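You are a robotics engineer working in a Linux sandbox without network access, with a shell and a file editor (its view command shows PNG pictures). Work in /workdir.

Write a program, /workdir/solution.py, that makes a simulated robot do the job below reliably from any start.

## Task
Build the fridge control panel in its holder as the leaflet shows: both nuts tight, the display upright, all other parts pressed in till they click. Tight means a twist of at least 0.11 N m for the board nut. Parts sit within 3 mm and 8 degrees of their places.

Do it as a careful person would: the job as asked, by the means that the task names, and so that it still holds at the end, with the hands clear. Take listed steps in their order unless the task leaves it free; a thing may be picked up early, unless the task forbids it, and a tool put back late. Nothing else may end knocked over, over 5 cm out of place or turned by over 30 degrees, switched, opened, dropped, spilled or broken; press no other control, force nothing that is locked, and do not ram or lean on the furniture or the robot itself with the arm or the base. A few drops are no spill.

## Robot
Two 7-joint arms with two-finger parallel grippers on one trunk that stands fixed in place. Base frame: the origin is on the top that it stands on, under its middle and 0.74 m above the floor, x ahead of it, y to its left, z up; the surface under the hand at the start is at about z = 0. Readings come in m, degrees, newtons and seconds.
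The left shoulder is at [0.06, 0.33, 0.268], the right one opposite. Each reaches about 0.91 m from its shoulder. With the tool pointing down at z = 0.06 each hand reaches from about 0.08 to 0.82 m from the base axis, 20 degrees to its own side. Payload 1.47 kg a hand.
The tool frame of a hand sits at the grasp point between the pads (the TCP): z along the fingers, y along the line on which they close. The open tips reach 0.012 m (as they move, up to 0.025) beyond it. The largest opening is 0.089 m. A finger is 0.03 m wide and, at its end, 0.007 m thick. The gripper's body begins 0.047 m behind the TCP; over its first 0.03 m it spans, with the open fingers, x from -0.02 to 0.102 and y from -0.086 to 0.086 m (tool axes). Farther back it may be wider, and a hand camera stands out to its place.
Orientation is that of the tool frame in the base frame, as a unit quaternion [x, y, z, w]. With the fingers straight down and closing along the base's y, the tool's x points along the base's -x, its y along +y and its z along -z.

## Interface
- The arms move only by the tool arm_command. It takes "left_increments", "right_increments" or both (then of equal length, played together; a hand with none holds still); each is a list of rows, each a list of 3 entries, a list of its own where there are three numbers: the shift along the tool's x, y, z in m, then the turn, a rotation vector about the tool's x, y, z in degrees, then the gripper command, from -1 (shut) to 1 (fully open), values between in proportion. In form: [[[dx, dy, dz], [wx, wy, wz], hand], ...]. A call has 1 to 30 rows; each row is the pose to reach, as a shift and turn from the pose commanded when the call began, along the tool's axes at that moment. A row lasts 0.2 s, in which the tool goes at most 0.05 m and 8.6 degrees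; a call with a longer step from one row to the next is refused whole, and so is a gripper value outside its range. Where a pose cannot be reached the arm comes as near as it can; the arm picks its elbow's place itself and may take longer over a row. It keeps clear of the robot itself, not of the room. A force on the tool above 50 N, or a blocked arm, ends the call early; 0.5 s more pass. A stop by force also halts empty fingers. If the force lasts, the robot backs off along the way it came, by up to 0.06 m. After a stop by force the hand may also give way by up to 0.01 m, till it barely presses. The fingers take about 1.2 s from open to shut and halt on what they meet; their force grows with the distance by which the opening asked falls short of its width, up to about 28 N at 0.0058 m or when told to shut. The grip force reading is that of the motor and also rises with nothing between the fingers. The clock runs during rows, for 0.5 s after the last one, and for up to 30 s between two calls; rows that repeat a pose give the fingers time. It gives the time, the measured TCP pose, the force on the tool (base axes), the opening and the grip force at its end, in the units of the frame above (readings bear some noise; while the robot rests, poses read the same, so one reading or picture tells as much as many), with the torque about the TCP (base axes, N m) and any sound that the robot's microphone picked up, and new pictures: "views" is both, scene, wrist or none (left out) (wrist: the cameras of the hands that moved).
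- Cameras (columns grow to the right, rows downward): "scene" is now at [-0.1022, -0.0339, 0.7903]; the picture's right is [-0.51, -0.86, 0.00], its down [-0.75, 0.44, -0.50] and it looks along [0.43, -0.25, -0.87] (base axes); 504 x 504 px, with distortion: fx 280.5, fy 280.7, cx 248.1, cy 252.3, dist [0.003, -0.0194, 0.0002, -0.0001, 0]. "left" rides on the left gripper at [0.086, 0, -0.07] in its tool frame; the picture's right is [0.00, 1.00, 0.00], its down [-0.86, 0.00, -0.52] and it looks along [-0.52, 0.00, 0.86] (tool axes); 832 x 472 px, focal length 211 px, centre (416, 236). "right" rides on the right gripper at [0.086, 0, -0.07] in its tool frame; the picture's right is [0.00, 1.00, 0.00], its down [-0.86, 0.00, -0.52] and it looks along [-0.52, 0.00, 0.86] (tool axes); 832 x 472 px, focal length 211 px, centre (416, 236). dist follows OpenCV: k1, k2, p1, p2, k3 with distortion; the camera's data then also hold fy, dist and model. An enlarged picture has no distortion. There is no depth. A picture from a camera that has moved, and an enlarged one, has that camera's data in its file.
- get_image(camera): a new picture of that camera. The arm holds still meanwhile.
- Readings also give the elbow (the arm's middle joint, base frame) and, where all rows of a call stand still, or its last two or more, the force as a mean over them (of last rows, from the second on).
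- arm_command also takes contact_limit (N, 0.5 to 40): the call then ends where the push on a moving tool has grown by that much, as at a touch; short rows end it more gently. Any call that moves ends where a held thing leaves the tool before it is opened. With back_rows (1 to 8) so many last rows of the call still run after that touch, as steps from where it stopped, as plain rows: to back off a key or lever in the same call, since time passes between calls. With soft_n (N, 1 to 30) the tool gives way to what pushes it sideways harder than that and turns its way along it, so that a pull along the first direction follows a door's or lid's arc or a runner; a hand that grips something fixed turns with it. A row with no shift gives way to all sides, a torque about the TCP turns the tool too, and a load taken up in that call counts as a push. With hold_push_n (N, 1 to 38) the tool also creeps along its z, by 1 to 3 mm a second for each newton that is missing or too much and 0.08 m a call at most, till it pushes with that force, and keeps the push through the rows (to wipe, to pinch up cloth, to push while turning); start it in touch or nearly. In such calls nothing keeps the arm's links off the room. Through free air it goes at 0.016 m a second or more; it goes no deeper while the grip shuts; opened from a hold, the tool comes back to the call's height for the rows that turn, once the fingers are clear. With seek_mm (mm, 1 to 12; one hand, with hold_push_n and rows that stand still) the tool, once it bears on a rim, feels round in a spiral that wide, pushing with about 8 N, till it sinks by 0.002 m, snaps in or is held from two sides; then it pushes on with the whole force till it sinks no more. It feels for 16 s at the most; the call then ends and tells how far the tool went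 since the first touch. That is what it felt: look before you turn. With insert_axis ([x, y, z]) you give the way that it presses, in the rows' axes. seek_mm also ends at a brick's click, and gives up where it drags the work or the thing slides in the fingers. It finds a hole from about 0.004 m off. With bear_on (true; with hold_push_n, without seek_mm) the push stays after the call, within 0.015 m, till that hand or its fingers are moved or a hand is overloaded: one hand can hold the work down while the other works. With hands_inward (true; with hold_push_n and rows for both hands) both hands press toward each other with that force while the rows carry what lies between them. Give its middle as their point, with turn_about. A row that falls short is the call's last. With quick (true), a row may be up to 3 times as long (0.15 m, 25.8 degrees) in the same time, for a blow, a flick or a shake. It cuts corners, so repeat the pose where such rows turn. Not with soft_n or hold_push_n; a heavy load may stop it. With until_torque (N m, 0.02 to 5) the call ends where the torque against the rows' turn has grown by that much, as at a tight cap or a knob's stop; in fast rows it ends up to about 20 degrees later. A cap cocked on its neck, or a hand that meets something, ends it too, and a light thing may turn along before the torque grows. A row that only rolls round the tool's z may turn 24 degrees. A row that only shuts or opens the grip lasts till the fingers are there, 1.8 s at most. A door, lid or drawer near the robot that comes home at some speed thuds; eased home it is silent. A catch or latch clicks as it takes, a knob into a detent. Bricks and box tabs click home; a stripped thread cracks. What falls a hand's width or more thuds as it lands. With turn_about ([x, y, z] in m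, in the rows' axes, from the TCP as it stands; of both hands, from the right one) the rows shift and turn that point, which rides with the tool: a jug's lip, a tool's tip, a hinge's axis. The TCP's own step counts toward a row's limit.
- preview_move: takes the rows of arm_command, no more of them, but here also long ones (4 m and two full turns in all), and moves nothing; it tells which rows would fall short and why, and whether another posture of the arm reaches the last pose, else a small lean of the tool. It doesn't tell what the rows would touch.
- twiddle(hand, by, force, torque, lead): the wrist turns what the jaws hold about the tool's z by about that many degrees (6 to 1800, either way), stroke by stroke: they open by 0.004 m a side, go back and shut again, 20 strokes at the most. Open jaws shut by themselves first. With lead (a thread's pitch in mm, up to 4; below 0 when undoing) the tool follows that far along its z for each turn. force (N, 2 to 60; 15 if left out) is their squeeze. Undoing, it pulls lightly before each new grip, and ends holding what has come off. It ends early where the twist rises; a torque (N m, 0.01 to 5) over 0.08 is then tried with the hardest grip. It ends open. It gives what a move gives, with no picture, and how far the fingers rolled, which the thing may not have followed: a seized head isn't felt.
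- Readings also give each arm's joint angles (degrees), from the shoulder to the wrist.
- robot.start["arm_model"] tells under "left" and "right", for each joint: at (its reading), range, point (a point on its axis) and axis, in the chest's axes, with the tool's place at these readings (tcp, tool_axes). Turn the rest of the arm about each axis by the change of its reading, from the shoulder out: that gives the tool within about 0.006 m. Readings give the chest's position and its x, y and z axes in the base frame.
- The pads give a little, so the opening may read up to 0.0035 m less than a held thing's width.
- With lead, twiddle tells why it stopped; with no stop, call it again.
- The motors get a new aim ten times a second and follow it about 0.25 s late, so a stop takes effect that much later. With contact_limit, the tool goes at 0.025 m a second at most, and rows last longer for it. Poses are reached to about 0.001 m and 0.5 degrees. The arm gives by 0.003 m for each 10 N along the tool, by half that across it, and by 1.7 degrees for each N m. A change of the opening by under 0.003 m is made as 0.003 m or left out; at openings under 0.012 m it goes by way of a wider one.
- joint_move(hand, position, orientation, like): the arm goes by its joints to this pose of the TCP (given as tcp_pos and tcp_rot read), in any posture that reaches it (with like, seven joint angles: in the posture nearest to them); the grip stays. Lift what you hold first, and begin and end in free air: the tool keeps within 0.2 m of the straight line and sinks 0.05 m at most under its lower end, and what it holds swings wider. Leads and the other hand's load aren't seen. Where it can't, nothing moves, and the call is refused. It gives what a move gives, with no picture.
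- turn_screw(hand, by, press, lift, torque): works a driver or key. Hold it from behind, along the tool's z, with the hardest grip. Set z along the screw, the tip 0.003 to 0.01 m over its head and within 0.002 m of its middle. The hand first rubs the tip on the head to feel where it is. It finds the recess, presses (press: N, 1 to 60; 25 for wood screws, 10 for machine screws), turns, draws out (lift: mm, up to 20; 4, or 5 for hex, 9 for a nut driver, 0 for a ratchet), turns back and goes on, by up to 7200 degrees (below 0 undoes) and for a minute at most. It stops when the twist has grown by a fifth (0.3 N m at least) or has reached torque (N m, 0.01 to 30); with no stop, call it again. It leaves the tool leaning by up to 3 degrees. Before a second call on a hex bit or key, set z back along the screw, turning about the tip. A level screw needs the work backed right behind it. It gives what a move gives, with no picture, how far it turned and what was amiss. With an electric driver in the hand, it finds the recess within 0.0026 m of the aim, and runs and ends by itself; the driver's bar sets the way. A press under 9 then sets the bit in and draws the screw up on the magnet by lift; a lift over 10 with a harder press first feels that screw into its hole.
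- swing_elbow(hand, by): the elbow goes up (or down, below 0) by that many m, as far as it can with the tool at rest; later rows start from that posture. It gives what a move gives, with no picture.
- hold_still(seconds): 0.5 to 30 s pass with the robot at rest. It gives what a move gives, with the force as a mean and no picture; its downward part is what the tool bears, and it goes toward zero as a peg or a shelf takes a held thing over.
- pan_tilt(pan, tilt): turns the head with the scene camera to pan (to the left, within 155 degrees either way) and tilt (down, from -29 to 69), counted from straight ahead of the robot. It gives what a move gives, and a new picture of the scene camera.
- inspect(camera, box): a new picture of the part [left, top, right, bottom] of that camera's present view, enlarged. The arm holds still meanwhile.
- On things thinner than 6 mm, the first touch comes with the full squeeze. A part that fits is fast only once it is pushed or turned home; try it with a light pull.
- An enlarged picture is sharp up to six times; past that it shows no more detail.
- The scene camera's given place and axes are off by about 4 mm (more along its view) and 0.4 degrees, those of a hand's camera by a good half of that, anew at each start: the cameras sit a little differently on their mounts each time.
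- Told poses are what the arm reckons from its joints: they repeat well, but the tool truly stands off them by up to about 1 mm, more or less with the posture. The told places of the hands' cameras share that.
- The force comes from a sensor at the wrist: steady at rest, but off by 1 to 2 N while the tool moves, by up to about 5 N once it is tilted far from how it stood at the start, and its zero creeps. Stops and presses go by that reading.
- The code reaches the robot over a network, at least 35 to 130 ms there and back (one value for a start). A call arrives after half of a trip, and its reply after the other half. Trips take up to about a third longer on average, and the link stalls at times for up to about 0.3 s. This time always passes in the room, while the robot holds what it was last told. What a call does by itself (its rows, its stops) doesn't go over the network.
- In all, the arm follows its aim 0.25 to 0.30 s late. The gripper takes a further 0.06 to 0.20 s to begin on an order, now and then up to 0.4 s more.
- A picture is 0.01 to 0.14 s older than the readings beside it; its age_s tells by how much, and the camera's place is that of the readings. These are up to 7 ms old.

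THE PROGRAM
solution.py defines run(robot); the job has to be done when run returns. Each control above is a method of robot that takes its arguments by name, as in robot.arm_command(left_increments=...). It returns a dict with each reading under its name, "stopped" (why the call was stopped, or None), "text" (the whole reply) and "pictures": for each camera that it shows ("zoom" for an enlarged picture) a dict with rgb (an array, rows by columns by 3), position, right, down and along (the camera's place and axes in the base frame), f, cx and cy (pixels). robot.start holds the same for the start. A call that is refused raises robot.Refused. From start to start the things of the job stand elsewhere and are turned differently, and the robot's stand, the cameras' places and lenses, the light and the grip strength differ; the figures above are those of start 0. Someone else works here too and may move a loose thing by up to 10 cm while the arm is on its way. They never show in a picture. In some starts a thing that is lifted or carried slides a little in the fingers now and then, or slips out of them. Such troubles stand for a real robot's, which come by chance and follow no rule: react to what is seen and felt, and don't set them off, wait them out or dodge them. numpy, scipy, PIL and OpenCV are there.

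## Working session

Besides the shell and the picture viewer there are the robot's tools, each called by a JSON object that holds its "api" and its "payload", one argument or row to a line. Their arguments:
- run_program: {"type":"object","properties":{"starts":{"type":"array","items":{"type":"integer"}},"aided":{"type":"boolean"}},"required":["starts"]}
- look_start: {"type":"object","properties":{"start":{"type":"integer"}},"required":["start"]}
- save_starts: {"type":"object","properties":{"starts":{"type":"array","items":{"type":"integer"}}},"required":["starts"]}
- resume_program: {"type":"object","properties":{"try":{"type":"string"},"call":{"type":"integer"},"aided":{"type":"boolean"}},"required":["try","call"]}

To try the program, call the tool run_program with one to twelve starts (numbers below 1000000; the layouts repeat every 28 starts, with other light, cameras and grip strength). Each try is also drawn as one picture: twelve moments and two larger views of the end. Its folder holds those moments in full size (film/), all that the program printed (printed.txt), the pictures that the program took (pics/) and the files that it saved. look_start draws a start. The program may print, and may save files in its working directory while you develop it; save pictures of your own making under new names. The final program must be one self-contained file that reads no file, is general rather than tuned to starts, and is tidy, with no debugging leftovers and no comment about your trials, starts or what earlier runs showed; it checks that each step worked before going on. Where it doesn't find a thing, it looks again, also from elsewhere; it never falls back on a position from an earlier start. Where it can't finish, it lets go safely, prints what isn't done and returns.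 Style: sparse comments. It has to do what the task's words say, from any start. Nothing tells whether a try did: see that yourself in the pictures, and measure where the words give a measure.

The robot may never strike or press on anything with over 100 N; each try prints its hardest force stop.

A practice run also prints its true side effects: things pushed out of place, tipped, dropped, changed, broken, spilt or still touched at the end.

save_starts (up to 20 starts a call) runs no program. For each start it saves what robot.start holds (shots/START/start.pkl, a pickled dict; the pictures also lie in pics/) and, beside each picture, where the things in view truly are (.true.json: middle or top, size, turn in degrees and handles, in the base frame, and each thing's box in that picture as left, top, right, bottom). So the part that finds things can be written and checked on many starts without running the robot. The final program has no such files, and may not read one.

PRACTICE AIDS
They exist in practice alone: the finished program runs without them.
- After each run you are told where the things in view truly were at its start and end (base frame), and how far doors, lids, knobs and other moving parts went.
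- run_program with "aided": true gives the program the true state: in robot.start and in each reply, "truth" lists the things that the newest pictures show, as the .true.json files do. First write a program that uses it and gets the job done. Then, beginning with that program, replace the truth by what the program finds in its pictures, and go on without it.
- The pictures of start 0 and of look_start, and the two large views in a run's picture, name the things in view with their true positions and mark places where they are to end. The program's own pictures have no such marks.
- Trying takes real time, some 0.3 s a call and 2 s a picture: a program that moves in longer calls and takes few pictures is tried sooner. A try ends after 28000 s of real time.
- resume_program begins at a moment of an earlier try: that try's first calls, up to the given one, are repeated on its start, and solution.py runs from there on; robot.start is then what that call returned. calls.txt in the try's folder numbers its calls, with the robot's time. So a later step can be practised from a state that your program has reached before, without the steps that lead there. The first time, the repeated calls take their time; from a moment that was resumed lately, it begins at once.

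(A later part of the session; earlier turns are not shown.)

```bash
cd /workdir && ls && wc -l src/* && cat src/60_job*
```

```text
__pycache__
dev
keep
pics
runs
shots
solution.py
src
start0
    92 src/00_head.py
   326 src/10_fit.py
   125 src/12_shapes.py
   147 src/14_kinds.py
   176 src/15_find.py
    98 src/20_kinematics.py
   197 src/25_space.py
   148 src/30_arm.py
   111 src/35_pilot.py
   222 src/40_bench.py
   307 src/50_handling.py
   338 src/60_job.py
  2287 total


# ---------------------------------------------------------------- the job

NUT_WIDTH, NUT_OPENING = 0.02, 0.0255
PITCH = 0.8 * MM
SWEEP = 36  # degrees; a wider stroke would take the fingers into the parts on the board
TWIST = 0.18  # N m
TRIES = [(0, 0), (0, 0), *circle(0, 0, 2.2, 6)]  # mm beside the aim


@dataclass
class Seat:
    """Where a part belongs on its base, in mm: the place along it and the height of the part's foot when home.

    proud: how much higher it stands when merely put in. rim: how much higher it stands if it has missed.
    pin: the shape of a pin that it goes onto, the height of that shape, and how far the aim follows the pin.
    """
    base: Thing
    along: float
    height: float
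    proud: float
    rim: float
    pin: tuple = None

    @property
    def pose(self):
        return self.base.pose @ Pose((self.along * MM, 0, self.height * MM))


class Builder(Handler):
    def __init__(self, robot):
        super().__init__(robot)
        self.seats = {self.board: Seat(self.holder, 0, 26, 0, 9),
                      self.nuts[0]: Seat(self.board, STUDS[1], 2.5, 5.5, 10, (STUD, 2, 1)),
                      self.nuts[1]: Seat(self.board, STUDS[0], 2.5, 5.5, 10, (STUD, 2, 1)),
                      self.fuse: Seat(self.board, -98, 9, 4, 8),
                      self.buzzer: Seat(self.board, -32, 3, 2, 5),
                      self.relay: Seat(self.board, -62, 3, 2, 5),
                      self.display: Seat(self.board, 12, 3, 2, 5),
                      self.cover: Seat(self.holder, 0, 18, 1, 5.3),
                      **{cap: Seat(self.cover, along, 28, 1, 6, (STEM, 32, 0.6))
                         for cap, along in zip(self.caps, KEYS)}}

    def heard(self, sound):
        return sum(sound in each for each in self.link.sounds)

    def measure_plate(self, way):
        """A long part hides its seat, so the empty hand looks at that first, from where it will be with the part."""
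        arm, plate = self.active, self.holder.pose
        part, shape = (self.cover, NUT_PAIR) if self.board.fitted else (self.board, PLATE)
        if np.linalg.norm((part.pose.p - plate.p)[:2]) < 0.03:
            return
        arm.set_grip(FULL_OPENING)
        self.travel(arm, self.space(arm, air=0.005), [way.last])
        arm.settle(arm.tool.shifted(plate.R[:, 0] * 0.035 * np.sign(plate.R[:, 0] @ arm.tool.R[:, 0]) + EZ * 0.015))
        view = self.close_view(arm, plate(HOLDER.corners()), self.panel)
        pose, fit = fit_pose([view], shape, plate, LEVEL, (0.003, 0.003, 0.001, 0.01),
                             [(4 * MM, 0.7 * MM)] * 2 + [(0, 1), (0.015, 0.005)])
        if fit.score > 0.5:
            self.holder.pose = Pose.flat(*pose.p[:2], 0, pose.yaw)
        elif not part.strayed:
            raise Trouble('the back plate is not in sight')

    def measure_hold(self, view):
        """Finds the held thing in a view and returns its pose; a small one can only have slid down in the grip."""
        kind, grip, pose = self.held.kind, self.held.grip, view.tool @ self.hold
        if kind.long:
            swivel, pivot = 0.08 * grip.levels, Pose.flat(*pose((grip.along * MM, 0, grip.tip * MM)), pose.yaw)
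            search = [(8 * MM, MM), (0, 1), (4 * MM, 2 * MM), (0, 1), (0.1, 0.008), (swivel, 0.008)]
            spread = (0.004, 0.001, 0.002, 0.01, 0.05, 0.01 + swivel)
            pose, fit = fit_pose([view], kind.shape, pose, FREE, spread, search, pivot, reach=LONG_REACH)
        else:
            pose, fit = fit_between_pads(view, kind, pose, 0.3 * MM, 4 * MM)
        if fit.score < 0.35:
            raise Trouble(f'the {kind.name} has slid in the fingers')
        hold = view.tool.inv() @ pose
        if kind.long and fit.score > self.hold_score - 0.1 or np.linalg.norm(hold.p - self.hold.p) > 1.5 * MM:
            self.hold, self.hold_score = hold, fit.score
        return view.tool @ self.hold

    def measure_base(self, view, base):
        search = [(3 * MM, 0.6 * MM)] * 2 + [(0, 1)]
        pose, fit = fit_pose([view], base.kind.shape, base.pose, FLAT, (0.003, 0.003, 0.005), search)
        if fit.score < 0.35:
            raise Trouble(f'the {base.kind.name} is not in its place')
        base.pose = pose

    def aim(self, seat, pin):
        """Looks at the held part and its seat; returns the tool pose that brings it home, and the pin's offset."""
        thing, base = self.held, seat.base
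        self.check_hold()
        points = np.vstack([seat.pose(thing.kind.corners(0.025)), thing.pose(thing.kind.corners(0.005))])
        view = self.close_view(self.active, points, [thing, base, self.holder])
        view = view.behind([(thing.kind.shape, self.measure_hold(view))])
        if not thing.kind.long:
            self.measure_base(view, base)
        if seat.pin and pin is None:
            expected = base.pose @ Pose((seat.along * MM, 0, seat.pin[1] * MM))
            pose, fit = fit_pose([view], seat.pin[0], expected, (0, 1), (0.001, 0.001), [(1.6 * MM, 0.4 * MM)] * 2,
                                 reach=(0.7 * MM, 0.5 * MM))
            pin = (pose.p - expected.p) * seat.pin[2] * (fit.score > 0.5)
        pin = np.zeros(3) if pin is None else pin
        return seat.pose.shifted(pin) @ self.hold.inv(), pin

    def lower(self, seat):
        """Puts the held part into its seat, where it is left in the grip."""
        arm, thing = self.active, self.held
        hover = (max(seat.rim, 13 * thing.kind.long) + 4) * MM
        entered = (seat.proud + seat.rim) / 2 * MM
        may_rub = thing in (self.buzzer, self.relay, self.display, *self.caps)
        goal, pin = self.aim(seat, None)
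        for count, shift in enumerate(TRIES, 1):
            arm.settle(goal.shifted(EZ * hover))
            goal, pin = self.aim(seat, pin)
            arm.settle(goal.shifted(EZ * hover + seat.pose.R @ (*shift, 0) * MM))
            home = arm.tool.p[2] - hover
            arm.sink(hover + MM, 0.001, 3)
            self.check_hold()
            if arm.tool.p[2] - home > entered and count % 4 == 0 and may_rub:
                arm.play([arm.tool] * 3, hold_push_n=8, seek_mm=3)
                self.check_hold()
            if arm.tool.p[2] - home < entered:
                return
            arm.shift(EZ * (home + hover - arm.tool.p[2]), 0.004)
        raise Misfit(f'the {thing.kind.name} does not go into its place')

    def push(self, forces):
        """Pushes harder and harder, and steers against the arm's sideways sag; tells whether something clicked home."""
        arm, before = self.active, self.heard('snap')
        start, unloaded = arm.tool.p, arm.force
        aside = slant = np.zeros(3)
        for force in forces:
            arm.play([arm.tool.shifted(slant * force - aside)] * 6, hold_push_n=force)
            aside, drift = slant * force, (arm.tool.p - start) * [1, 1, 0]
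            if self.heard('snap') > before or np.linalg.norm(drift) > 5 * MM:
                break
            sideways = (arm.force - unloaded) * [1, 1, 0]
            slant = np.clip((aside - drift + sideways * GIVE / 2) / force, -GIVE / 2, GIVE / 2)
        arm.shift(EZ * (force * GIVE - 0.5 * MM) - aside)
        return self.heard('snap') > before

    def go_over(self, thing, seat):
        """Takes the shut fingers to above a part in its seat; returns the pose in which they touch it once home."""
        arm = self.active
        self.rise()
        arm.set_grip(0)
        top = seat.pose((-0.03 * thing.kind.long, 0, thing.kind.height + tip_depth(0)))
        headings = seat.pose.yaw + np.array([0, np.pi]) + np.pi / 2 * (thing is self.fuse)
        tools = [Pose(top, tool_down(heading)) for heading in headings]
        space = self.space(arm, self.panel + [thing])
        postures, cost, index = space.approaches(tools, self.ceiling() - top[2] + 0.032, arm.joints)
        order = np.argsort(cost + space.distance(postures, arm.joints))
        return tools[index[order[self.travel(arm, self.space(arm), postures[order])]]]

    def touch(self, thing, seat):
        """Puts the shut fingers on a part in its seat; returns by how much it stands above its home."""
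        arm, hover = self.active, (seat.rim + 3) * MM
        arm.settle(self.go_over(thing, seat).shifted(EZ * hover))
        above = arm.sink(hover + 4 * MM, 0.001, 2) - 4 * MM
        if above < -2.5 * MM:
            thing.pose = seat.pose
            self.lose(thing, 'is not in its place')
        return above

    def centre_fuse(self, seat):
        """Nudges the fuse, which lies on its clips, till it is between their end stops."""
        arm, fuse, length = self.active, self.fuse, FUSE.size[0] * MM
        upright = self.go_over(fuse, seat).R
        for _ in range(3):
            view = self.close_view(arm, seat.pose(FUSE.corners(0.03)), [fuse, self.board, self.holder])
            self.measure_base(view, self.board)
            lying = seat.pose.shifted(EZ * seat.proud * MM)
            fuse.pose, fit = refine([view], FUSE, lying, 3 * MM)
            along, across, _ = lying.inv()(fuse.pose.p)
            if fit.score < 0.5 or abs(across) > 3 * MM:
                self.lose(fuse, 'is not on its clips')
            if abs(along) < 0.5 * MM:
                return
            side = np.sign(along)
            arm.set_grip(length + 0.014)
            arm.settle(Pose(lying((-side * MM, 0, 12.5 * MM + tip_depth(length))), upright))
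            if arm.sink(0.01, 0.002, 3) < 2 * MM:
                arm.set_grip(length - 0.5 * MM - 2 * side * lying.inv()(arm.tool(EZ * tip_depth(length)))[0])
                arm.set_grip(length + 0.014)
            self.rise()

    def stroke(self, end, pace, torque):
        """Grips a nut anew and turns it up to a tool pose; tells whether the twist rose by torque before that."""
        arm, down = self.active, EZ * MM
        back, forth = (np.r_[np.arange(step, SWEEP, step), SWEEP, SWEEP] for step in (18, pace))
        arm.command([(0 * EZ, 0 * EZ, NUT_OPENING), *((-down, -EZ * angle, NUT_OPENING) for angle in back),
                     (-down, -EZ * SWEEP, 0)])
        if arm.opening < NUT_WIDTH - 4.5 * MM:
            raise Trouble('the nut has come off its stud')
        stopped = arm.command([(down, EZ * angle, 0) for angle in forth], until_torque=torque)['stopped']
        if stopped:
            arm.set_grip(NUT_OPENING)
            arm.settle(end)
        return bool(stopped)

    def tighten(self, end, free):
        """Turns a nut, briskly for the first free degrees, till it has borne the twist twice; tells whether it has."""
        stops = 0
        for turned in range(0, free + 1200, SWEEP):
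            pace, torque = (2, TWIST) if stops else (18 if turned < free else 6, 0.1)
            stops = stops + 1 if self.stroke(end, pace, torque) else 0
            if stops == 3:
                break
        self.active.set_grip(NUT_OPENING)
        return stops == 3

    def screw(self, nut, seat):
        """Runs a nut that sits on its stud down and tightens it."""
        arm = self.active
        arm.move(arm.tool @ Pose(R=turn(EZ * np.radians(SWEEP / 2))))
        end = arm.tool.shifted(EZ * (seat.pose.p[2] + 4.5 * MM + tip_depth(NUT_WIDTH) - arm.tool.p[2]))
        self.release(NUT_OPENING)
        above = seat.proud * MM
        for _ in range(3):
            arm.settle(end)
            tight = self.tighten(end, int(max(above - 1.4 * MM, 0) / PITCH * 360))
            above = self.touch(nut, seat)
            if tight and above < 1.8 * MM:
                return
            if not tight and above > (seat.proud - 1) * MM:
                nut.pose = seat.pose.shifted(EZ * above)
                raise Misfit('the nut does not take the thread')
            self.rise()
            arm.set_grip(NUT_OPENING)
            arm.settle(end.shifted(EZ * 0.02))
        raise GiveUp('a nut does not get tight')

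    def press(self, thing, seat):
        """Presses a part home with the finger tips."""
        for _ in range(3 if thing is self.fuse else 1):
            if thing is self.fuse:
                self.centre_fuse(seat)
            above = self.touch(thing, seat)
            if above > (seat.proud + seat.rim + 2) / 2 * MM:
                thing.pose = seat.pose.shifted(EZ * min(above, seat.rim * MM))
                thing.strayed |= thing.kind.name in FORMS
                raise Trouble(f'the {thing.kind.name} sits askew')
            if self.push((12, 20, 28, 37)):
                return
        thing.pose = seat.pose.shifted(EZ * seat.proud * MM)
        raise Misfit(f'the {thing.kind.name} does not click')

    def confirm(self, thing, seat):
        """Checks in a picture that a part is in its seat."""
        self.rise()
        kind = thing.kind
        view = self.close_view(self.active, seat.pose(kind.corners(0.02)), [thing, seat.base, self.holder])
        pose, fit = refine([view], kind, seat.pose, 3 * MM)
        if fit.score < 0.35 or np.linalg.norm(pose.p - seat.pose.p) > 4.5 * MM or pose.tilt > 0.03:
            thing.pose = pose
            raise Trouble(f'the {kind.name} does not sit in its place')
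        thing.pose = Pose.flat(*pose.p[:2], seat.pose.p[2], pose.yaw)

    def fell_home(self, thing):
        """Whether a long part that was lost above its seat has dropped into it."""
        seat, kind, last = self.seats[thing], thing.kind, self.last_seen.get(thing)
        if not kind.long or last is None or np.linalg.norm((last.p - seat.pose.p)[:2]) > 0.03:
            return False
        view = self.close_view(self.active, seat.pose(kind.corners(0.02)), [thing, self.holder])
        pose, fit = refine([view], kind, seat.pose, 3 * MM)
        return fit.score > 0.55 and np.linalg.norm(pose.p - seat.pose.p) < 3.5 * MM and pose.tilt < 0.02

    def insert(self, thing):
        """Brings a part into its seat and lets go of it; tells whether it is fast."""
        seat, kind = self.seats[thing], thing.kind
        self.fetch(thing, [seat.pose], self.measure_plate if kind.long else None)
        before = self.heard('snap')
        self.lower(seat)
        if kind is NUT:
            self.screw(thing, seat)
            return True
        clicked = kind not in (BOARD, FUSE) and (self.heard('snap') > before or self.push((9, 16)))
        self.release(thing.width + min(thing.grip.spare, 8) * MM)
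        return clicked

    def fit(self, thing, upside_down):
        seat, lost, fast = self.seats[thing], not thing.pose, False
        try:
            if not (lost and self.fell_home(thing)):
                if lost:
                    self.search(thing)
                if thing.strayed and not thing.kind.long:
                    self.stand_up(thing, upside_down, lost)
                fast = self.insert(thing)
        except Stuck:
            fast = self.touch(thing, seat) < MM
        thing.pose = seat.pose
        if not fast and thing is not self.board:
            self.press(thing, seat)
        self.confirm(thing, seat)
        thing.fitted = True

    def install(self, thing):
        """Fits a part, and starts again from wherever it is if that goes wrong."""
        upside_down, self.ghosts = False, []
        for _ in range(14):
            try:
                self.recover()
                return self.fit(thing, upside_down)
            except Trouble as trouble:
                print(f'Trying again: {trouble}.')
                upside_down = isinstance(trouble, Misfit)
        raise GiveUp(f'the {thing.kind.name} could not be fitted')

    def build(self):
        self.prepare()
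        for thing in self.seats:
            self.install(thing)

    def withdraw(self):
        """Lets go safely and takes the hand clear."""
        arm = self.active
        try:
            self.recover()
            self.park(arm)
        except Trouble:
            with contextlib.suppress(Trouble):
                if self.holding():
                    arm.sink(max(self.held.pose.p[2], 0) + 0.005, 0.003, 2)
                    self.release()
                arm.shift(EZ * 0.05)


def run(robot):
    builder = Builder(robot)
    try:
        builder.build()
        print('The panel is built.')
    except (GiveUp, Trouble) as reason:
        left = ', '.join(thing.kind.name for thing in builder.seats if not thing.fitted)
        print(f'Stopped, because {reason}. Not fitted: {left}.')
    builder.withdraw()
```

```bash
cd /workdir && cat src/50_handling.py
```

```text
# ---------------------------------------------------------------- taking things and putting them down

TIPPING = (0, 58, 0)  # heading, lean and shift


def grasp(thing, grip, stance):
    """The tool's pose in the frame of a thing; if it leans, the edge of each pad slopes across the thing."""
    width, along, tip = np.array([grip.width, grip.along, grip.tip]) * MM
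    heading, lean = np.radians([stance[0] + grip.heading, stance[1]])
    R, side = tool_down(heading) @ turn(EY * lean), -np.sign(lean)
    slope = np.tan(abs(lean))
    low = max(min(tip, 3 * MM), tip - min(8 * MM, 0.02 * slope), MM - thing.pose.p[2])
    behind = side * max((tip - low) / slope, 3.3 * MM) if lean else (stance[2] - 0.9 * bool(stance[2])) * MM
    corner = (along + behind * np.cos(heading), behind * np.sin(heading), low)
    return Pose(corner - R @ ((0.9 + 15.8 * side) * abs(side) * MM, 0, tip_depth(width)), R)


def alike(a, b):
    """Whether two tool poses put the fingers in the same places."""
    return np.linalg.norm(a.p - b.p) < 0.012 and abs(a.R[:, 1] @ b.R[:, 1]) > 0.95 and a.R[:, 2] @ b.R[:, 2] > 0.98


def swerve(thing):
    """The sideways shift that takes a rising thing past the bulge of the right arm's foot."""
    foot, half = FEET[1, :3], np.array(thing.kind.size) * MM / 2
    away = (thing.pose(np.clip(thing.pose.inv()(foot), -half, half)) - foot) * [1, 1, 0]
    return unit(away) * max(0.08 - np.linalg.norm(away), 0)


@dataclass
class Way:
    """How to take a thing: the postures above it and its target, and the grasp after a turn that keeps its look."""
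    first: np.ndarray
    last: np.ndarray
    label: Pose
    grasp: Pose


class Handler(Bench):
    def __init__(self, robot):
        super().__init__(robot)
        self.held = self.hold = self.origin = None
        self.hold_score = 0.0
        self.failed = []  # tool poses at which a grasp has failed

    @property
    def panel(self):
        return [thing for thing in self.things if thing.fitted]

    def ceiling(self, skip=None):
        """A height that clears all things on the bench."""
        blocks = self.blocks([skip or self.held])
        return max((block.pose.p[2] + np.abs(block.pose.R[2]) @ block.half for block in blocks), default=0) + 0.012

    def rest_of(self, thing):
        """A list with the fuse's rest, if the thing lies in that or has just been taken from it."""
        source, rest = self.origin if thing is self.held else thing.pose, self.fuse_rest
        inside = thing is self.fuse and rest.pose and np.linalg.norm(source.p - rest.pose(FUSE_IN_REST.p)) < 0.007
        return [rest] if inside else []

    def grip_space(self, thing, foot):
        """The free space of the hand round a thing whose foot is at the given height."""
        skip = [thing] + self.rest_of(thing) + (self.panel if foot > 0.015 else [])
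        return self.space(self.active, skip, thing.opening)

    def over(self, thing, tools, foot, near):
        """Postures above tool poses that put the thing's foot at a given height, their cost and the poses' indices."""
        roll = 0.5 if thing.kind is NUT and foot > 0.02 else 0.0
        return self.grip_space(thing, foot).approaches(tools, max(self.ceiling(thing) - foot, 0.025), near, roll)

    def cramped(self, thing, tools):
        """How little room the open fingers have at tool poses."""
        fingers = hand_balls(thing.opening)[BODY:]
        balls = np.array([np.c_[tool(fingers[:, :3]), fingers[:, 3]] for tool in tools])
        gaps = block_gaps(balls, self.blocks([thing] + self.rest_of(thing)))
        gaps = np.minimum(gaps, np.maximum(self.clutter.gap(balls) - balls[..., 3], balls[..., 2] - 0.016))
        return np.clip(1 - gaps.min(1) / 0.008, 0, 1.5) ** 2

    def has_failed(self, tool):
        return any(alike(tool, failed) for failed in self.failed)

    def ways(self, thing, stances, targets):
        """Ways in which the active arm can take a thing and bring it to a target, else to a stage; the best first."""
        arm, kind = self.active, thing.kind
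        grasps = [grasp(thing, thing.grip, stance) for stance in stances]
        labels = [Pose(R=turn(EZ * yaw)) for yaw in np.linspace(0, 2 * np.pi, kind.turns or 24, endpoint=False)]
        picks = [thing.pinched @ label @ each for each in grasps for label in labels]
        first, cost, i = self.over(thing, picks, thing.pose.p[2], arm.joints)
        if len(first) and targets is None:
            targets = self.handy_stages(thing)
        if not len(first) or not targets:
            return []
        last, end_cost, j = self.over(thing, [target @ each for each in grasps for target in targets], targets[0].p[2],
                                      first[cost.argmin()])
        space = self.space(arm)
        cost = cost + self.cramped(thing, picks)[i] + 0.2 * space.distance(first, arm.joints)
        cost[np.array([self.has_failed(pick) for pick in picks])[i]] = np.inf
        cost = cost[:, None] + end_cost + 0.8 * space.distance(first[:, None], last)
        cost[(i // len(labels))[:, None] != j // len(targets)] = np.inf
        return [Way(first[a], last[cost[a].argmin()], labels[i[a] % len(labels)], grasps[i[a] // len(labels)])
                for a in np.argsort(cost.min(1, initial=np.inf)) if np.isfinite(cost[a]).any()]

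    def stages(self, thing):
        """Poses in which a thing may be put down for a new grip."""
        yaws = 12 if thing.kind.tipping else 6
        return [Pose.flat(*spot[:2], 2 * MM * (thing is self.fuse), yaw)
                for spot in self.free_spots(thing, 12) for yaw in np.arange(yaws) * 2 * np.pi / yaws]

    def handy_stages(self, thing):
        """The stages from which the right hand can go on with ease; a long thing goes back to where it was."""
        if thing.kind.long or thing is self.held and self.rest_of(thing):
            return [self.origin]
        stages, staged = self.stages(thing), replace(thing, pose=Pose())
        _, staged.grip, stances, _ = next(option for option in self.options(staged) if option[3])
        tools = [stage @ grasp(staged, staged.grip, stance) for stage in stages for stance in stances]
        space = self.space(self.right, [thing], staged.opening)
        space.other = FEET[:1]
        _, cost, index = space.approaches(tools, self.ceiling(thing), self.right.joints)
        handy = [i for i in index[cost < cost.min(initial=9) + 0.7] if not self.has_failed(tools[i])]
        return [stages[i] for i in sorted({i // len(stances) for i in handy})[:24]]

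    def lose(self, thing, why='is not where it was seen'):
        if thing.strayed and not thing.kind.long:
            self.ghosts.append((thing.kind.screen(2), thing.pose))
        self.last_seen[thing], thing.pose = thing.pose, None
        raise Trouble(f'the {thing.kind.name} {why}')

    def sight(self, thing):
        """Measures a loose thing from above."""
        kind, before = thing.kind, thing.pose
        view = self.close_view(self.active, before(kind.corners(0.02)), [thing, self.fuse_rest])
        guesses = [before] + ([Pose.flat(*before.p[:2], 0, before.yaw)] if kind.propped else lies(kind, before)[1:])
        _, pose, fit = best_fit([view], [(kind, guess) for guess in guesses], 5 * MM)
        if fit.score < 0.52 or kind.long and fit.share(MARK) < 0.15:
            self.lose(thing)
        turned = wrap(pose.yaw - before.yaw, 2 * np.pi / max(kind.turns, 1))
        thing.pose = Pose(pose.p, turn(EZ * (before.yaw + turned - pose.yaw)) @ pose.R)
        if np.linalg.norm(pose.p - before.p) > 0.012 or abs(turned) > 0.3:
            raise Trouble(f'the {kind.name} has moved')

    def holding(self):
        return self.held is not None and -4.5 * MM < self.active.opening - self.held.width < 3 * MM

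    def check_hold(self):
        self.held.pose = self.active.tool @ self.hold
        if not self.holding():
            raise Trouble(f'the {self.held.kind.name} is not in the fingers')

    def take(self, thing, way):
        """Picks up the thing that the hand is above."""
        arm, kind = self.active, thing.kind
        self.sight(thing)
        goal = thing.pinched @ way.label @ way.grasp
        if self.grip_space(thing, thing.pose.p[2]).hand_clearance(goal.p[None], goal.R[None]) < -MM:
            raise Trouble(f'the {kind.name} needs another grip')
        self.failed.append(goal)
        back, on_panel = retreat(goal.p, goal.R), thing.pose.p[2] > 0.015
        arm.settle(goal.shifted(back * 0.018))
        unloaded = arm.force[2]
        arm.sink(0.018, 0.003, 5)
        if back[:2].any():
            arm.move(goal, MM, contact_limit=5)
        miss = arm.tool.p - goal.p
        if miss[2] > (2.5 if on_panel else 1.5) * MM or np.linalg.norm(miss) > 6 * MM:
            raise Trouble(f'the fingers do not get round the {kind.name}')
        arm.set_grip(0)
        self.held, self.hold_score, self.origin = thing, 0.0, thing.pinched @ way.label
        self.hold = goal.shifted(miss - goal.R[:, 1] * (miss @ goal.R[:, 1])).inv() @ self.origin
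        if not self.holding():
            self.release()
            self.lose(thing)
        self.failed.pop()
        if not (kind.long or kind.tipping or thing.grip.heading):
            view = arm.look(self.origin(kind.corners(0.015)))
            pose, fit = fit_between_pads(view, kind, view.tool @ self.hold, 2.5 * MM, 0.1 * MM)
            if fit.score > 0.5:
                self.hold = view.tool.inv() @ pose
        lift = max(self.ceiling() - thing.pose.p[2], 0.025)
        for height in [4 * MM] * int(on_panel) + [lift]:
            arm.move(goal.shifted((back + swerve(thing) / lift) * height), 0.01)
            if on_panel and unloaded - arm.force[2] > 1.2 + kind.long:
                arm.sink(height, 0.002, 5)
                self.release()
                raise Stuck(f'the {kind.name} holds on to the panel')
        self.check_hold()

    def bring(self, targets, near):
        """Carries the held thing to above one of the targets, and returns that one."""
        arm, thing = self.active, self.held
        if not targets:
            raise Trouble(f'there is no room for the {thing.kind.name}')
        tools = [target @ self.hold.inv() for target in targets]
        postures, cost, index = self.over(thing, tools, targets[0].p[2], near)
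        half = np.array(thing.kind.size[:2]) * MM / 2 + 3 * MM
        load = Block.between((*-half, 0), (*half, max(thing.kind.height, 0.02)), self.hold).balls(0.01)
        space = self.space(arm, [thing], load=load, air=0.004)
        order = np.argsort(cost + space.distance(postures, near))
        return targets[index[order[self.travel(arm, space, postures[order], self.check_hold)]]]

    def release(self, opening=None):
        self.active.set_grip(opening or self.held.opening)
        self.held = None

    def rise(self):
        arm = self.active
        lowest = self.held.pose.p[2] if self.held else arm.tool.p[2] - 0.032
        if lowest < self.ceiling() - 2 * MM:
            arm.shift(retreat(arm.tool.p, arm.tool.R) * (self.ceiling() - lowest), 0.01)

    def set_down(self, target):
        arm, thing = self.active, self.held
        with contextlib.suppress(Trouble):
            arm.settle((target @ self.hold.inv()).shifted(EZ * 0.01))
        arm.sink(0.026, 0.0015, 3)
        self.check_hold()
        self.release()
        self.rise()

    def put_down(self, near):
        thing = self.held
        target = self.bring(self.handy_stages(thing), near)
        self.set_down(target)
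        thing.pose = target.shifted(-EZ * target.p[2] * (target is not self.origin))

    def options(self, thing):
        """Arms, grips and stances for a thing, the handiest first, and whether each serves without a new grip."""
        kind = thing.kind
        options = [(self.right, kind.tipping, [TIPPING], True)] if kind.tipping and thing.pose.p[2] < 0.015 else []
        hands = (self.right, 13), (self.right, 6), (self.left, 13)
        for (arm, spare), rank, grip in itertools.product(hands, range(len(STANCES)), kind.grips):
            if rank < len(grip.stances):
                stances = [(heading, *stance) for heading in (0, 180) for stance in grip.stances[rank]]
                plain = arm is self.right and rank == 0 and not kind.tipping
                direct = kind.long or not grip.heading and (stances[0][1] != 0 if kind is FUSE else plain)
                options.append((arm, replace(grip, spare=spare), stances, direct))
        return sorted(options, key=lambda option: kind is FUSE and not option[3])

    def approach(self, thing, targets, before=None):
        """Takes a hand to above a thing; returns the way to take it, and whether that suits the targets."""
        for arm, thing.grip, stances, direct in self.options(thing):
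            self.use(arm)
            ways = self.ways(thing, stances, targets if direct else None)
            if ways:
                with contextlib.suppress(NoWay):
                    if before:
                        before(ways[0])
                    arm.set_grip(thing.opening)
                    return ways[self.travel(arm, self.space(arm, air=0.005), [way.first for way in ways])], direct
        self.failed.clear()
        self.lose(thing, 'is out of reach')

    def fetch(self, thing, targets, before=None):
        """Takes a thing in a grip that suits its targets, if need be by way of a free spot, and brings it above one."""
        for _ in range(2):
            way, direct = self.approach(thing, targets, before)
            self.take(thing, way)
            try:
                if direct:
                    return self.bring(targets, way.last)
                self.put_down(way.last)
            except NoWay:
                self.failed.append(self.origin @ way.grasp)
                raise
        raise Trouble(f'the {thing.kind.name} is hard to get at')

    def tip_over(self, thing):
        """Gives a fallen thing a quarter turn: from upside down onto its side, or from there upright."""
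        forms, turned = FORMS[thing.kind.name], quarter_turns(thing.kind, 1)
        target = self.fetch(thing, [(stage @ turned).shifted(EZ * 0.012) for stage in self.stages(thing)])
        self.set_down(target)
        stand = target @ turned.inv()
        thing.kind = forms[forms.index(thing.kind) - 1]
        thing.pose = Pose.flat(*stand.p[:2], 0, stand.yaw + np.pi / 2 * (thing.kind is forms[0]))

    def stand_up(self, thing, upside_down, examined):
        """Sets a thing upright on the bench; upside_down tells that it may be so, though it does not look it."""
        if upside_down and thing.kind.name in FORMS:
            thing.kind = FORMS[thing.kind.name][2]
        for _ in range(5):
            if not examined and not self.examine(thing, thing.pose):
                self.lose(thing)
            if thing.kind.tipping:
                self.tip_over(thing)
            elif thing.pose.p[2] > 0.015 and thing is not self.fuse:
                way, _ = self.approach(thing, None)
                self.take(thing, way)
                self.put_down(way.last)
            else:
                return
            examined = False
        raise Trouble(f'the {thing.kind.name} does not stay upright')

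    def recover(self):
        """Leaves the hand empty and above the things."""
        arm, thing = self.active, self.held
        if thing:
            thing.pose = arm.tool @ self.hold
        if self.holding():
            self.rise()
            self.put_down(arm.joints)
            return
        if thing:
            self.last_seen[thing], thing.pose = thing.pose, None
            self.release()
        self.rise()
```

```bash
cd /workdir && cat src/00_head.py src/30_arm.py src/35_pilot.py
```

```text
"""Builds the fridge control panel: board, nuts, fuse, buzzer, relay, display, cover, key caps."""
import contextlib
import copy
import itertools
from dataclasses import dataclass, replace

import cv2
import numpy as np
from scipy.optimize import minimize
from scipy.sparse.csgraph import dijkstra
from scipy.spatial.transform import Rotation

MM = 0.001
EX, EY, EZ = np.eye(3)


class Trouble(Exception):
    """A step did not work; it may be tried again."""


class Refusal(Trouble):
    """The robot did not take a call."""


class NoWay(Trouble):
    """An arm cannot get to a place."""


class Misfit(Trouble):
    """A part does not go home."""


class Stuck(Trouble):
    """A part cannot be lifted, for it is fast in the panel."""


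class GiveUp(Exception):
    """The job cannot be finished."""


# ---------------------------------------------------------------- geometry

def turn(vector):
    return Rotation.from_rotvec(vector).as_matrix()


def turn_vector(matrix):
    return Rotation.from_matrix(matrix).as_rotvec()


def unit(vector):
    return vector / np.linalg.norm(vector, axis=-1, keepdims=True)


def wrap(angle, period=2 * np.pi):
    return (angle + period / 2) % period - period / 2


class Pose:
    def __init__(self, p=(0, 0, 0), R=None):
        self.p = np.array(p, float)
        self.R = np.eye(3) if R is None else np.array(R, float)

    @staticmethod
    def flat(x, y, z, yaw):
        return Pose((x, y, z), turn(EZ * yaw))

    def __matmul__(self, other):
        return Pose(self.p + self.R @ other.p, self.R @ other.R)

    def __call__(self, points):
        return np.asarray(points) @ self.R.T + self.p

    def inv(self):
        return Pose(-self.R.T @ self.p, self.R.T)

    def shifted(self, by):
        return Pose(self.p + by, self.R)

    def nudged(self, step):
        return Pose(self.p + step[:3], turn(step[3:6]) @ self.R)

    def step_to(self, other):
        return np.r_[other.p - self.p, turn_vector(other.R @ self.R.T)]

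    @property
    def yaw(self):
        return np.arctan2(self.R[1, 0], self.R[0, 0])

    @property
    def tilt(self):
        return np.arccos(np.clip(self.R[2, 2], -1, 1))


# ---------------------------------------------------------------- driving an arm

FULL_OPENING = 0.0887
GIVE = 0.3 * MM  # for each newton along the tool; half of it across
MOUNT_SPREAD = np.array([3, 3, 6, 5, 5, 5]) * MM


def straight(start, end, step=0.04, angle=0.12):
    """Evenly spaced poses after start, up to end."""
    change = start.step_to(end)
    count = int(max(np.linalg.norm(change[:3]) / step, np.linalg.norm(change[3:]) / angle)) + 1
    return [start.nudged(change * k / count) for k in range(1, count + 1)]


class Link:
    """The robot and its newest readings."""

    def __init__(self, robot):
        self.robot, self.readings, self.sounds = robot, dict(robot.start), []

    def call(self, name, **arguments):
        try:
            reply = getattr(self.robot, name)(**arguments)
        except self.robot.Refused as refusal:
            raise Refusal(f'{name} was refused: {refusal}') from None
        self.readings.update(reply)
        if reply.get('heard'):
            self.sounds.append(str(reply['heard']))
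        return reply


class Arm:
    def __init__(self, link, side):
        self.link, self.side = link, side
        self.chain = Chain(link.robot.start, side)
        self.grip = self.opening
        self.first = link.robot.start['pictures'][side]
        self.eye = self.tool.inv() @ camera_pose(self.first)
        self.mount, self.tint = np.zeros(6), np.ones(3)

    def reading(self, name):
        return np.array(self.link.readings[f'{self.side}_{name}'])

    @property
    def tool(self):
        return Pose(self.reading('tcp_pos'), Rotation.from_quat(self.reading('tcp_rot')).as_matrix())

    @property
    def joints(self):
        return np.radians(self.reading('joint angles'))

    @property
    def force(self):
        return self.reading('contact_force')

    @property
    def opening(self):
        return float(self.reading('opening'))

    def view(self, picture):
        tool = camera_pose(picture) @ self.eye.inv()
        screens = [(hand_screen(self.opening), tool), (Balls(self.chain.balls(self.joints[None])[0]), Pose())]
        return View(picture, self.mount, self.tint, tool, screens + [block.screen() for block in STAND])

    def enlarge(self, low, high):
        """A new picture that holds a box of the whole view."""
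        size = np.array(self.first['rgb'].shape[1::-1])
        low, high = np.clip([low, high], 0, size)
        half = size / 2 * max(((high - low) / size).max(), 1 / 6)
        middle = np.clip((low + high) / 2, half, size - half)
        box = np.rint(np.r_[middle - half, middle + half]).astype(int).tolist()
        return self.view(self.link.call('inspect', camera=self.side, box=box)['pictures']['zoom'])

    def look(self, points):
        pixels = View(self.first).project(points, self.tool @ self.eye @ Pose().nudged(self.mount))
        return self.enlarge(pixels.min(0), pixels.max(0))

    def calibrate(self):
        """Finds how the camera sits on its mount from the sight of the fingers; tells whether it did."""
        sights, corners = [], [(x, y, z) for x, z in ((-0.016, 0.03), (0.016, -0.015)) for y in (-0.06, 0.06)]
        for opening in (0.02, 0.05, FULL_OPENING):
            self.set_grip(opening)
            view = self.look(self.tool(corners))
            view.screens = []
            sights.append((view, finger_shape(self.opening), lambda x, view: (view.tool, view.mounted(x))))
        search = [(5 * MM, MM), (5 * MM, MM), (12 * MM, 2 * MM)] + [(0, 1)] * 3
        fit = fit_edges(sights, np.zeros(6), MOUNT_SPREAD, search, np.array([1.2, 0.8, 0.5, 0.4, 0.3]) * MM)
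        if fit.score > 0.4:
            self.mount = fit.x
        return fit.score > 0.4

    def balls(self):
        hand = hand_balls(self.opening)
        return np.vstack([self.chain.balls(self.joints[None])[0], np.c_[self.tool(hand[:, :3]), hand[:, 3]]])

    def command(self, rows, **options):
        """rows: a shift, a turn in degrees and an opening, in the tool's axes."""
        rows = [[np.array(shift, float).tolist(), np.array(degrees, float).tolist(),
                 float(np.clip(2 * opening / FULL_OPENING - 1, -1, 1))] for shift, degrees, opening in rows]
        return self.link.call('arm_command', **{f'{self.side}_increments': rows}, **options)

    def play(self, poses, **options):
        """Runs through tool poses, which count from the measured pose."""
        steps = [self.tool.inv() @ pose for pose in poses]
        return self.command([(step.p, np.degrees(turn_vector(step.R)), self.grip) for step in steps], **options)

    def move(self, pose, step=0.02, **options):
        distance = np.linalg.norm(pose.p - self.tool.p)
        return self.play(straight(self.tool, pose, max(step, distance / 29)), **options)

    def settle(self, pose):
        """Goes to a pose as closely as the motors' steps allow."""
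        for _ in range(4):
            if self.move(pose, contact_limit=12)['stopped']:
                raise Trouble(f'the {self.side} hand has met something')
            miss = np.abs(self.tool.step_to(pose))
            if miss[:2].max() < 0.6 * MM and miss[2] < MM and miss[3:].max() < 0.0055:
                return
        if miss[:3].max() > 2 * MM:
            raise Trouble(f'the {self.side} hand does not get to its place')

    def shift(self, by, step=0.02, **options):
        return self.move(self.tool.shifted(by), step, **options)

    def sink(self, depth, step=0.002, limit=4):
        """Goes down by depth or till it touches twice at one height; returns how far it stopped short."""
        goal, before = self.tool.p[2] - depth, np.inf
        for _ in range(5):
            stopped = self.shift(EZ * (goal - self.tool.p[2]), step, contact_limit=limit)['stopped']
            if not stopped or before - self.tool.p[2] < MM or self.tool.p[2] - goal < MM:
                break
            before = self.tool.p[2]
        return self.tool.p[2] - goal

        self.grip = opening
        self.play([self.tool] * 3)

    def swing(self, posture):
        """Goes to a posture by the joints."""
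        position, rotation = (v[0] for v in self.chain.tcp(posture[None]))
        reply = self.link.call('joint_move', hand=self.side, position=position.tolist(),
                               orientation=Rotation.from_matrix(rotation).as_quat().tolist(),
                               like=np.degrees(posture).tolist())
        if reply['stopped']:
            raise Trouble(f'the {self.side} arm was stopped on its way')


@dataclass(eq=False)
class Thing:
    """pose is None while its place is not known; grip is the one in use.

    fitted: it is part of the panel. strayed: it has been lost from sight, so it may have tumbled.
    """
    kind: Kind
    pose: Pose = None
    grip: Grip = None
    fitted: bool = False
    strayed: bool = False

    @property
    def width(self):
        return self.grip.width * MM

    @property
    def opening(self):
        return self.width + self.grip.spare * MM

    @property
    def pinched(self):
        """Its pose once the pads have shut on it: they take away a slight roll, and any in a grip that levels."""
        if not self.kind.propped or self.pose.tilt > 0.14 and not self.grip.levels:
            return self.pose
        pivot = EZ * (self.grip.tip + 7) * MM * self.grip.levels
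        return self.pose @ Pose(pivot, turn(EX * -np.arcsin(self.pose.R[2, 1]))) @ Pose(-pivot)

    @property
    def forms(self):
        """The ways in which it may stand; only the display shows whether it is upside down."""
        if self.strayed and self.kind is COVER:
            return [PROPPED_COVER]
        if not self.strayed or self.kind.name not in FORMS:
            return [self.kind]
        upright, lying, inverted = FORMS[self.kind.name]
        if upright is DISPLAY:
            return [upright, lying, inverted]
        return [inverted if self.kind is inverted else upright, lying]

    def blocks(self):
        boxes = self.kind.boxes or [(0, *self.kind.size)]
        return [Block(self.pose @ Pose((x * MM, 0, size[2] * MM / 2)), np.array(size) * MM / 2) for x, *size in boxes]


class Pilot:
    """Moves the arms clear of the room, the things on the bench and each other."""

    def __init__(self, robot):
        self.link = Link(robot)
        self.left, self.right = Arm(self.link, 'left'), Arm(self.link, 'right')
        self.random = np.random.default_rng(1)
        self.room, self.things = [], []

    def known(self, skip=()):
        return [thing for thing in self.things if thing.pose and thing not in skip]

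    def blocks(self, skip=()):
        return [block for thing in self.known(skip) for block in thing.blocks()]

    def other(self, arm):
        return self.left if arm is self.right else self.right

    def space(self, arm, skip=(), opening=None, load=None, air=0.0):
        """The arm's free space; with air, it is for travel and keeps above what may lie about unseen."""
        blocks = self.blocks(skip) + [Block.between((0.13, -2, 0), (2, 2, 0.022))] * bool(air)
        opening = arm.opening if opening is None else opening
        return Space(arm.chain, self.room, blocks, self.other(arm).balls(), opening, load, air)

    def drive(self, arm, space, postures, check, stride=0.6):
        """Goes through postures, in short strides where a long one is refused; tells whether the way stayed free."""
        for posture in postures:
            begin = arm.joints
            count = int(space.distance(begin, posture) / stride) + 1
            for k in range(1, count + 1):
                aim = begin + (posture - begin) * k / count
                if not space.passable(arm.joints, aim, min(0, *space.clearance(np.array([arm.joints, aim]))) - 3 * MM):
                    return False
                try:
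                    arm.swing(aim)
                except Refusal:
                    if stride < 0.2 or not self.drive(arm, space, [aim], check, 0.13):
                        space.barred.append(((arm.joints + aim) / 2, 0.4 * space.distance(arm.joints, aim)))
                        return False
                check()
        return True

    def travel(self, arm, space, goals, check=lambda: None):
        """Goes to the first of the postures to which there is a way; returns its index."""
        tried = []
        for index, goal in enumerate(goals):
            if len(tried) < 5 and all(space.distance(goal, before) > 0.3 for before in tried):
                tried.append(goal)
                for _ in range(8):
                    route = space.route(arm.joints, goal, self.random)
                    if route is None:
                        break
                    if self.drive(arm, space, route, check):
                        return index
        raise NoWay(f'there is no free way for the {arm.side} arm')

    def go(self, arm, poses):
        """Takes the empty hand to one of the tool poses."""
        space = self.space(arm, air=0.008)
        postures = space.postures(poses, arm.joints)[0]
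        if not len(postures):
            raise Trouble(f'a place is out of reach of the {arm.side} arm')
        cost = space.strain(postures) + 0.5 * space.distance(postures, arm.joints)
        self.travel(arm, space, postures[np.argsort(cost)])
```

```bash
cd /workdir && cat dev/tr.sh; bash dev/tr.sh 039_start293 215 330 | cut -c1-200
```

```text
#!/bin/bash
# tr.sh run from to
grep -v stroke /workdir/runs/$1/trace.txt | sed -E 's/ +/ /g; s/ r\[-?0\. -?0\. -?0\.\]//; s/ TRUE err/ e/; s/ m0.60//; s/ tilt0.0//; s/fit (measure_)?//; s/\[ /[/g; s/ t[0-9]+ / /' | cut -c1-150 | awk -v a=$2 -v b=$3 '($1+0>=a && $1+0<=b)' | grep -v " sink \|base board\|base cover\|fell_home False"
 227 touch 0.2
 227 screw None
 229 refine nut s0.77 n86 d[-1. 0.9 0. ] e[0.2 0.1 0. ] yaw0.0 tilt0 z[0.029, 0.04]
 233 best sight nut s0.73 n106 d[1.9 0.4 0. ] e[-0.8 -0.4 -0.5] yaw0.0 tilt0 z[0.0, 0.011]
 239 take == nut right g20@0,0,13 o19.2 lean25 q[54. -21. 7. 160. 23. 60. -150.]
 246 put_down 
 254 best sight nut s0.94 n106 d[1.3 -0.7 0. ] e[0.3 -1.7 -0.5] yaw0.0 tilt0 z[0.0, 0.011]
 259 take == nut right g20@0,0,13 o19.2 lean0 q[122. 6. -48. 137. -174. -39. -35.]
 262 measure_hold nut s0.00 hold[-0.1 -0. 28. ] e[-0.6 -2.2 0.6] yaw0.0 tilt0 z[0.063, 0.074]
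 262 aim pin/plate s0.67 n32 d[0.9 -0.1 0. ] 
 264 measure_hold nut s0.00 hold[-0.1 -0. 28. ] e[-0. -2.1 0.5] yaw0.0 tilt0 z[0.041, 0.053]
 316 RAISE screw Trouble the right hand does not get to its place
 320 best sight nut s0.80 n106 d[-0. -1.7 0. ] tilt0.2 e[0.3 -2.6 1.9] yaw0.0 tilt0 z[0.032, 0.043]
 330 RAISE take Stuck the nut holds on to the panel
```

```bash
cd /workdir && cat dev/logwrap.py | head -40; cat dev/rp.py | head -40; ls runs/039_start293 | head; sed -n 262,332p runs/039_start293/calls.txt | cut -c1-160
```

```text
class Logged:
    def __init__(s,robot):
        s._r=robot; s.start=robot.start; s.Refused=robot.Refused; s.log=[('start',{},s._strip(robot.start))]
    def _strip(s,r):
        o={k:v for k,v in r.items() if k!='pictures'}
        o['pictures']={c:{a:b for a,b in p.items() if a!='rgb'} for c,p in (r.get('pictures') or {}).items()}
        return o
    def __getattr__(s,n):
        f=getattr(s._r,n)
        def g(**kw):
            try: r=f(**kw)
            except s.Refused as e:
                s.log.append((n,kw,{'refused':str(e)})); raise
            s.log.append((n,kw,s._strip(r))); return r
        return g
_run=run
def run(robot):
    import pickle
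    L=Logged(robot)
    try: _run(L)
    finally: pickle.dump(L.log,open('log.pkl','wb'))
# replay helper: B,L=replay('019_start2') runs prepare() on the logged replies; view(B,L,k) gives the view of call k
from common import *
class Fake:
    class Refused(Exception): pass
    def __init__(s,L): s.L=L; s.start=L[0][2]; s.k=0
    def __getattr__(s,n):
        def g(**kw):
            if n=='inspect':
                s.k+=1
                while s.L[s.k][0]!='inspect': s.k+=1
                last=[r for _,_,r in s.L[:s.k] if 'right_tcp_pos' in r][-1]
                return {**last,**s.L[s.k][2]}
            j=s.k+1
            while s.L[j][0]!='inspect': j+=1
            return {**[r for _,_,r in s.L[:j] if 'right_tcp_pos' in r][-1],'stopped':None}
        return g
def replay(d):
    f=f'/tmp/rp_{d}.pkl'; L=loadlog('/workdir/runs/'+d)
    for c,p in L[0][2]['pictures'].items():
        if 'rgb' not in p: p['rgb']=np.asarray(Image.open(glob.glob(f'/workdir/runs/{d}/pics/*_{c}.png')[0]).convert('RGB')) if glob.glob(f'/workdir/runs/{d}/pics/*_{c}.png') else np.zeros((472,832,3),np.uint8)
    B=Builder(Fake(L)); B.go=lambda *a:None
    B.prepare()
    return B,L
def view(B,L,k):
    while L[k][0]!='inspect': k-=1
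    B.link.readings.update([r for _,_,r in L[:k] if 'right_tcp_pos' in r][-1])
    return getattr(B,L[k][1]['camera']).view(L[k][2]['pictures']['zoom'])
def truth(L,k,name):
    return [t for t in [r for _,_,r in L[:k+1] if r.get('truth')][-1]['truth'] if t['name']==name]
calls.txt
film
film.png
log.pkl
pics
printed.txt
solution.py
trace.txt
262 432.9 s inspect
263 434.5 s arm_command
264 434.5 s inspect
265 435.4 s arm_command
266 436.1 s arm_command
267 439.0 s arm_command
268 440.1 s arm_command
269 441.3 s arm_command
270 442.9 s arm_command
271 443.6 s arm_command
272 446.1 s arm_command
273 447.4 s arm_command
274 448.8 s arm_command
275 449.7 s arm_command
276 449.7 s inspect
277 452.3 s arm_command
278 456.6 s arm_command
279 456.7 s inspect
280 459.2 s arm_command
281 460.4 s arm_command
282 463.1 s arm_command
283 464.2 s arm_command
284 466.9 s arm_command
285 468.0 s arm_command
286 470.4 s arm_command
287 471.6 s arm_command
288 474.2 s arm_command
289 475.6 s arm_command
290 477.0 s arm_command
291 477.7 s arm_command
292 477.8 s inspect
293 480.3 s arm_command
294 484.7 s arm_command
295 484.7 s inspect
296 487.3 s arm_command
297 488.5 s arm_command
298 491.0 s arm_command
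299 492.2 s arm_command
300 494.9 s arm_command
301 496.1 s arm_command
302 498.5 s arm_command
303 499.7 s arm_command
304 502.4 s arm_command
305 503.5 s arm_command
306 505.9 s arm_command
307 507.1 s arm_command
308 510.3 s arm_command
309 511.4 s arm_command
310 514.3 s arm_command
311 515.7 s arm_command
312 517.1 s arm_command
313 517.8 s arm_command
314 518.6 s arm_command
315 519.4 s arm_command
316 520.2 s arm_command
317 521.7 s arm_command
318 525.0 s arm_command
319 526.1 s joint_move
320 526.2 s inspect
321 527.3 s arm_command
322 528.0 s arm_command
323 528.8 s arm_command
324 529.6 s arm_command
325 531.6 s arm_command
326 533.3 s arm_command
327 533.4 s inspect
328 534.2 s arm_command
329 535.4 s arm_command
330 536.9 s arm_command
331 538.3 s arm_command
332 540.1 s arm_command
```

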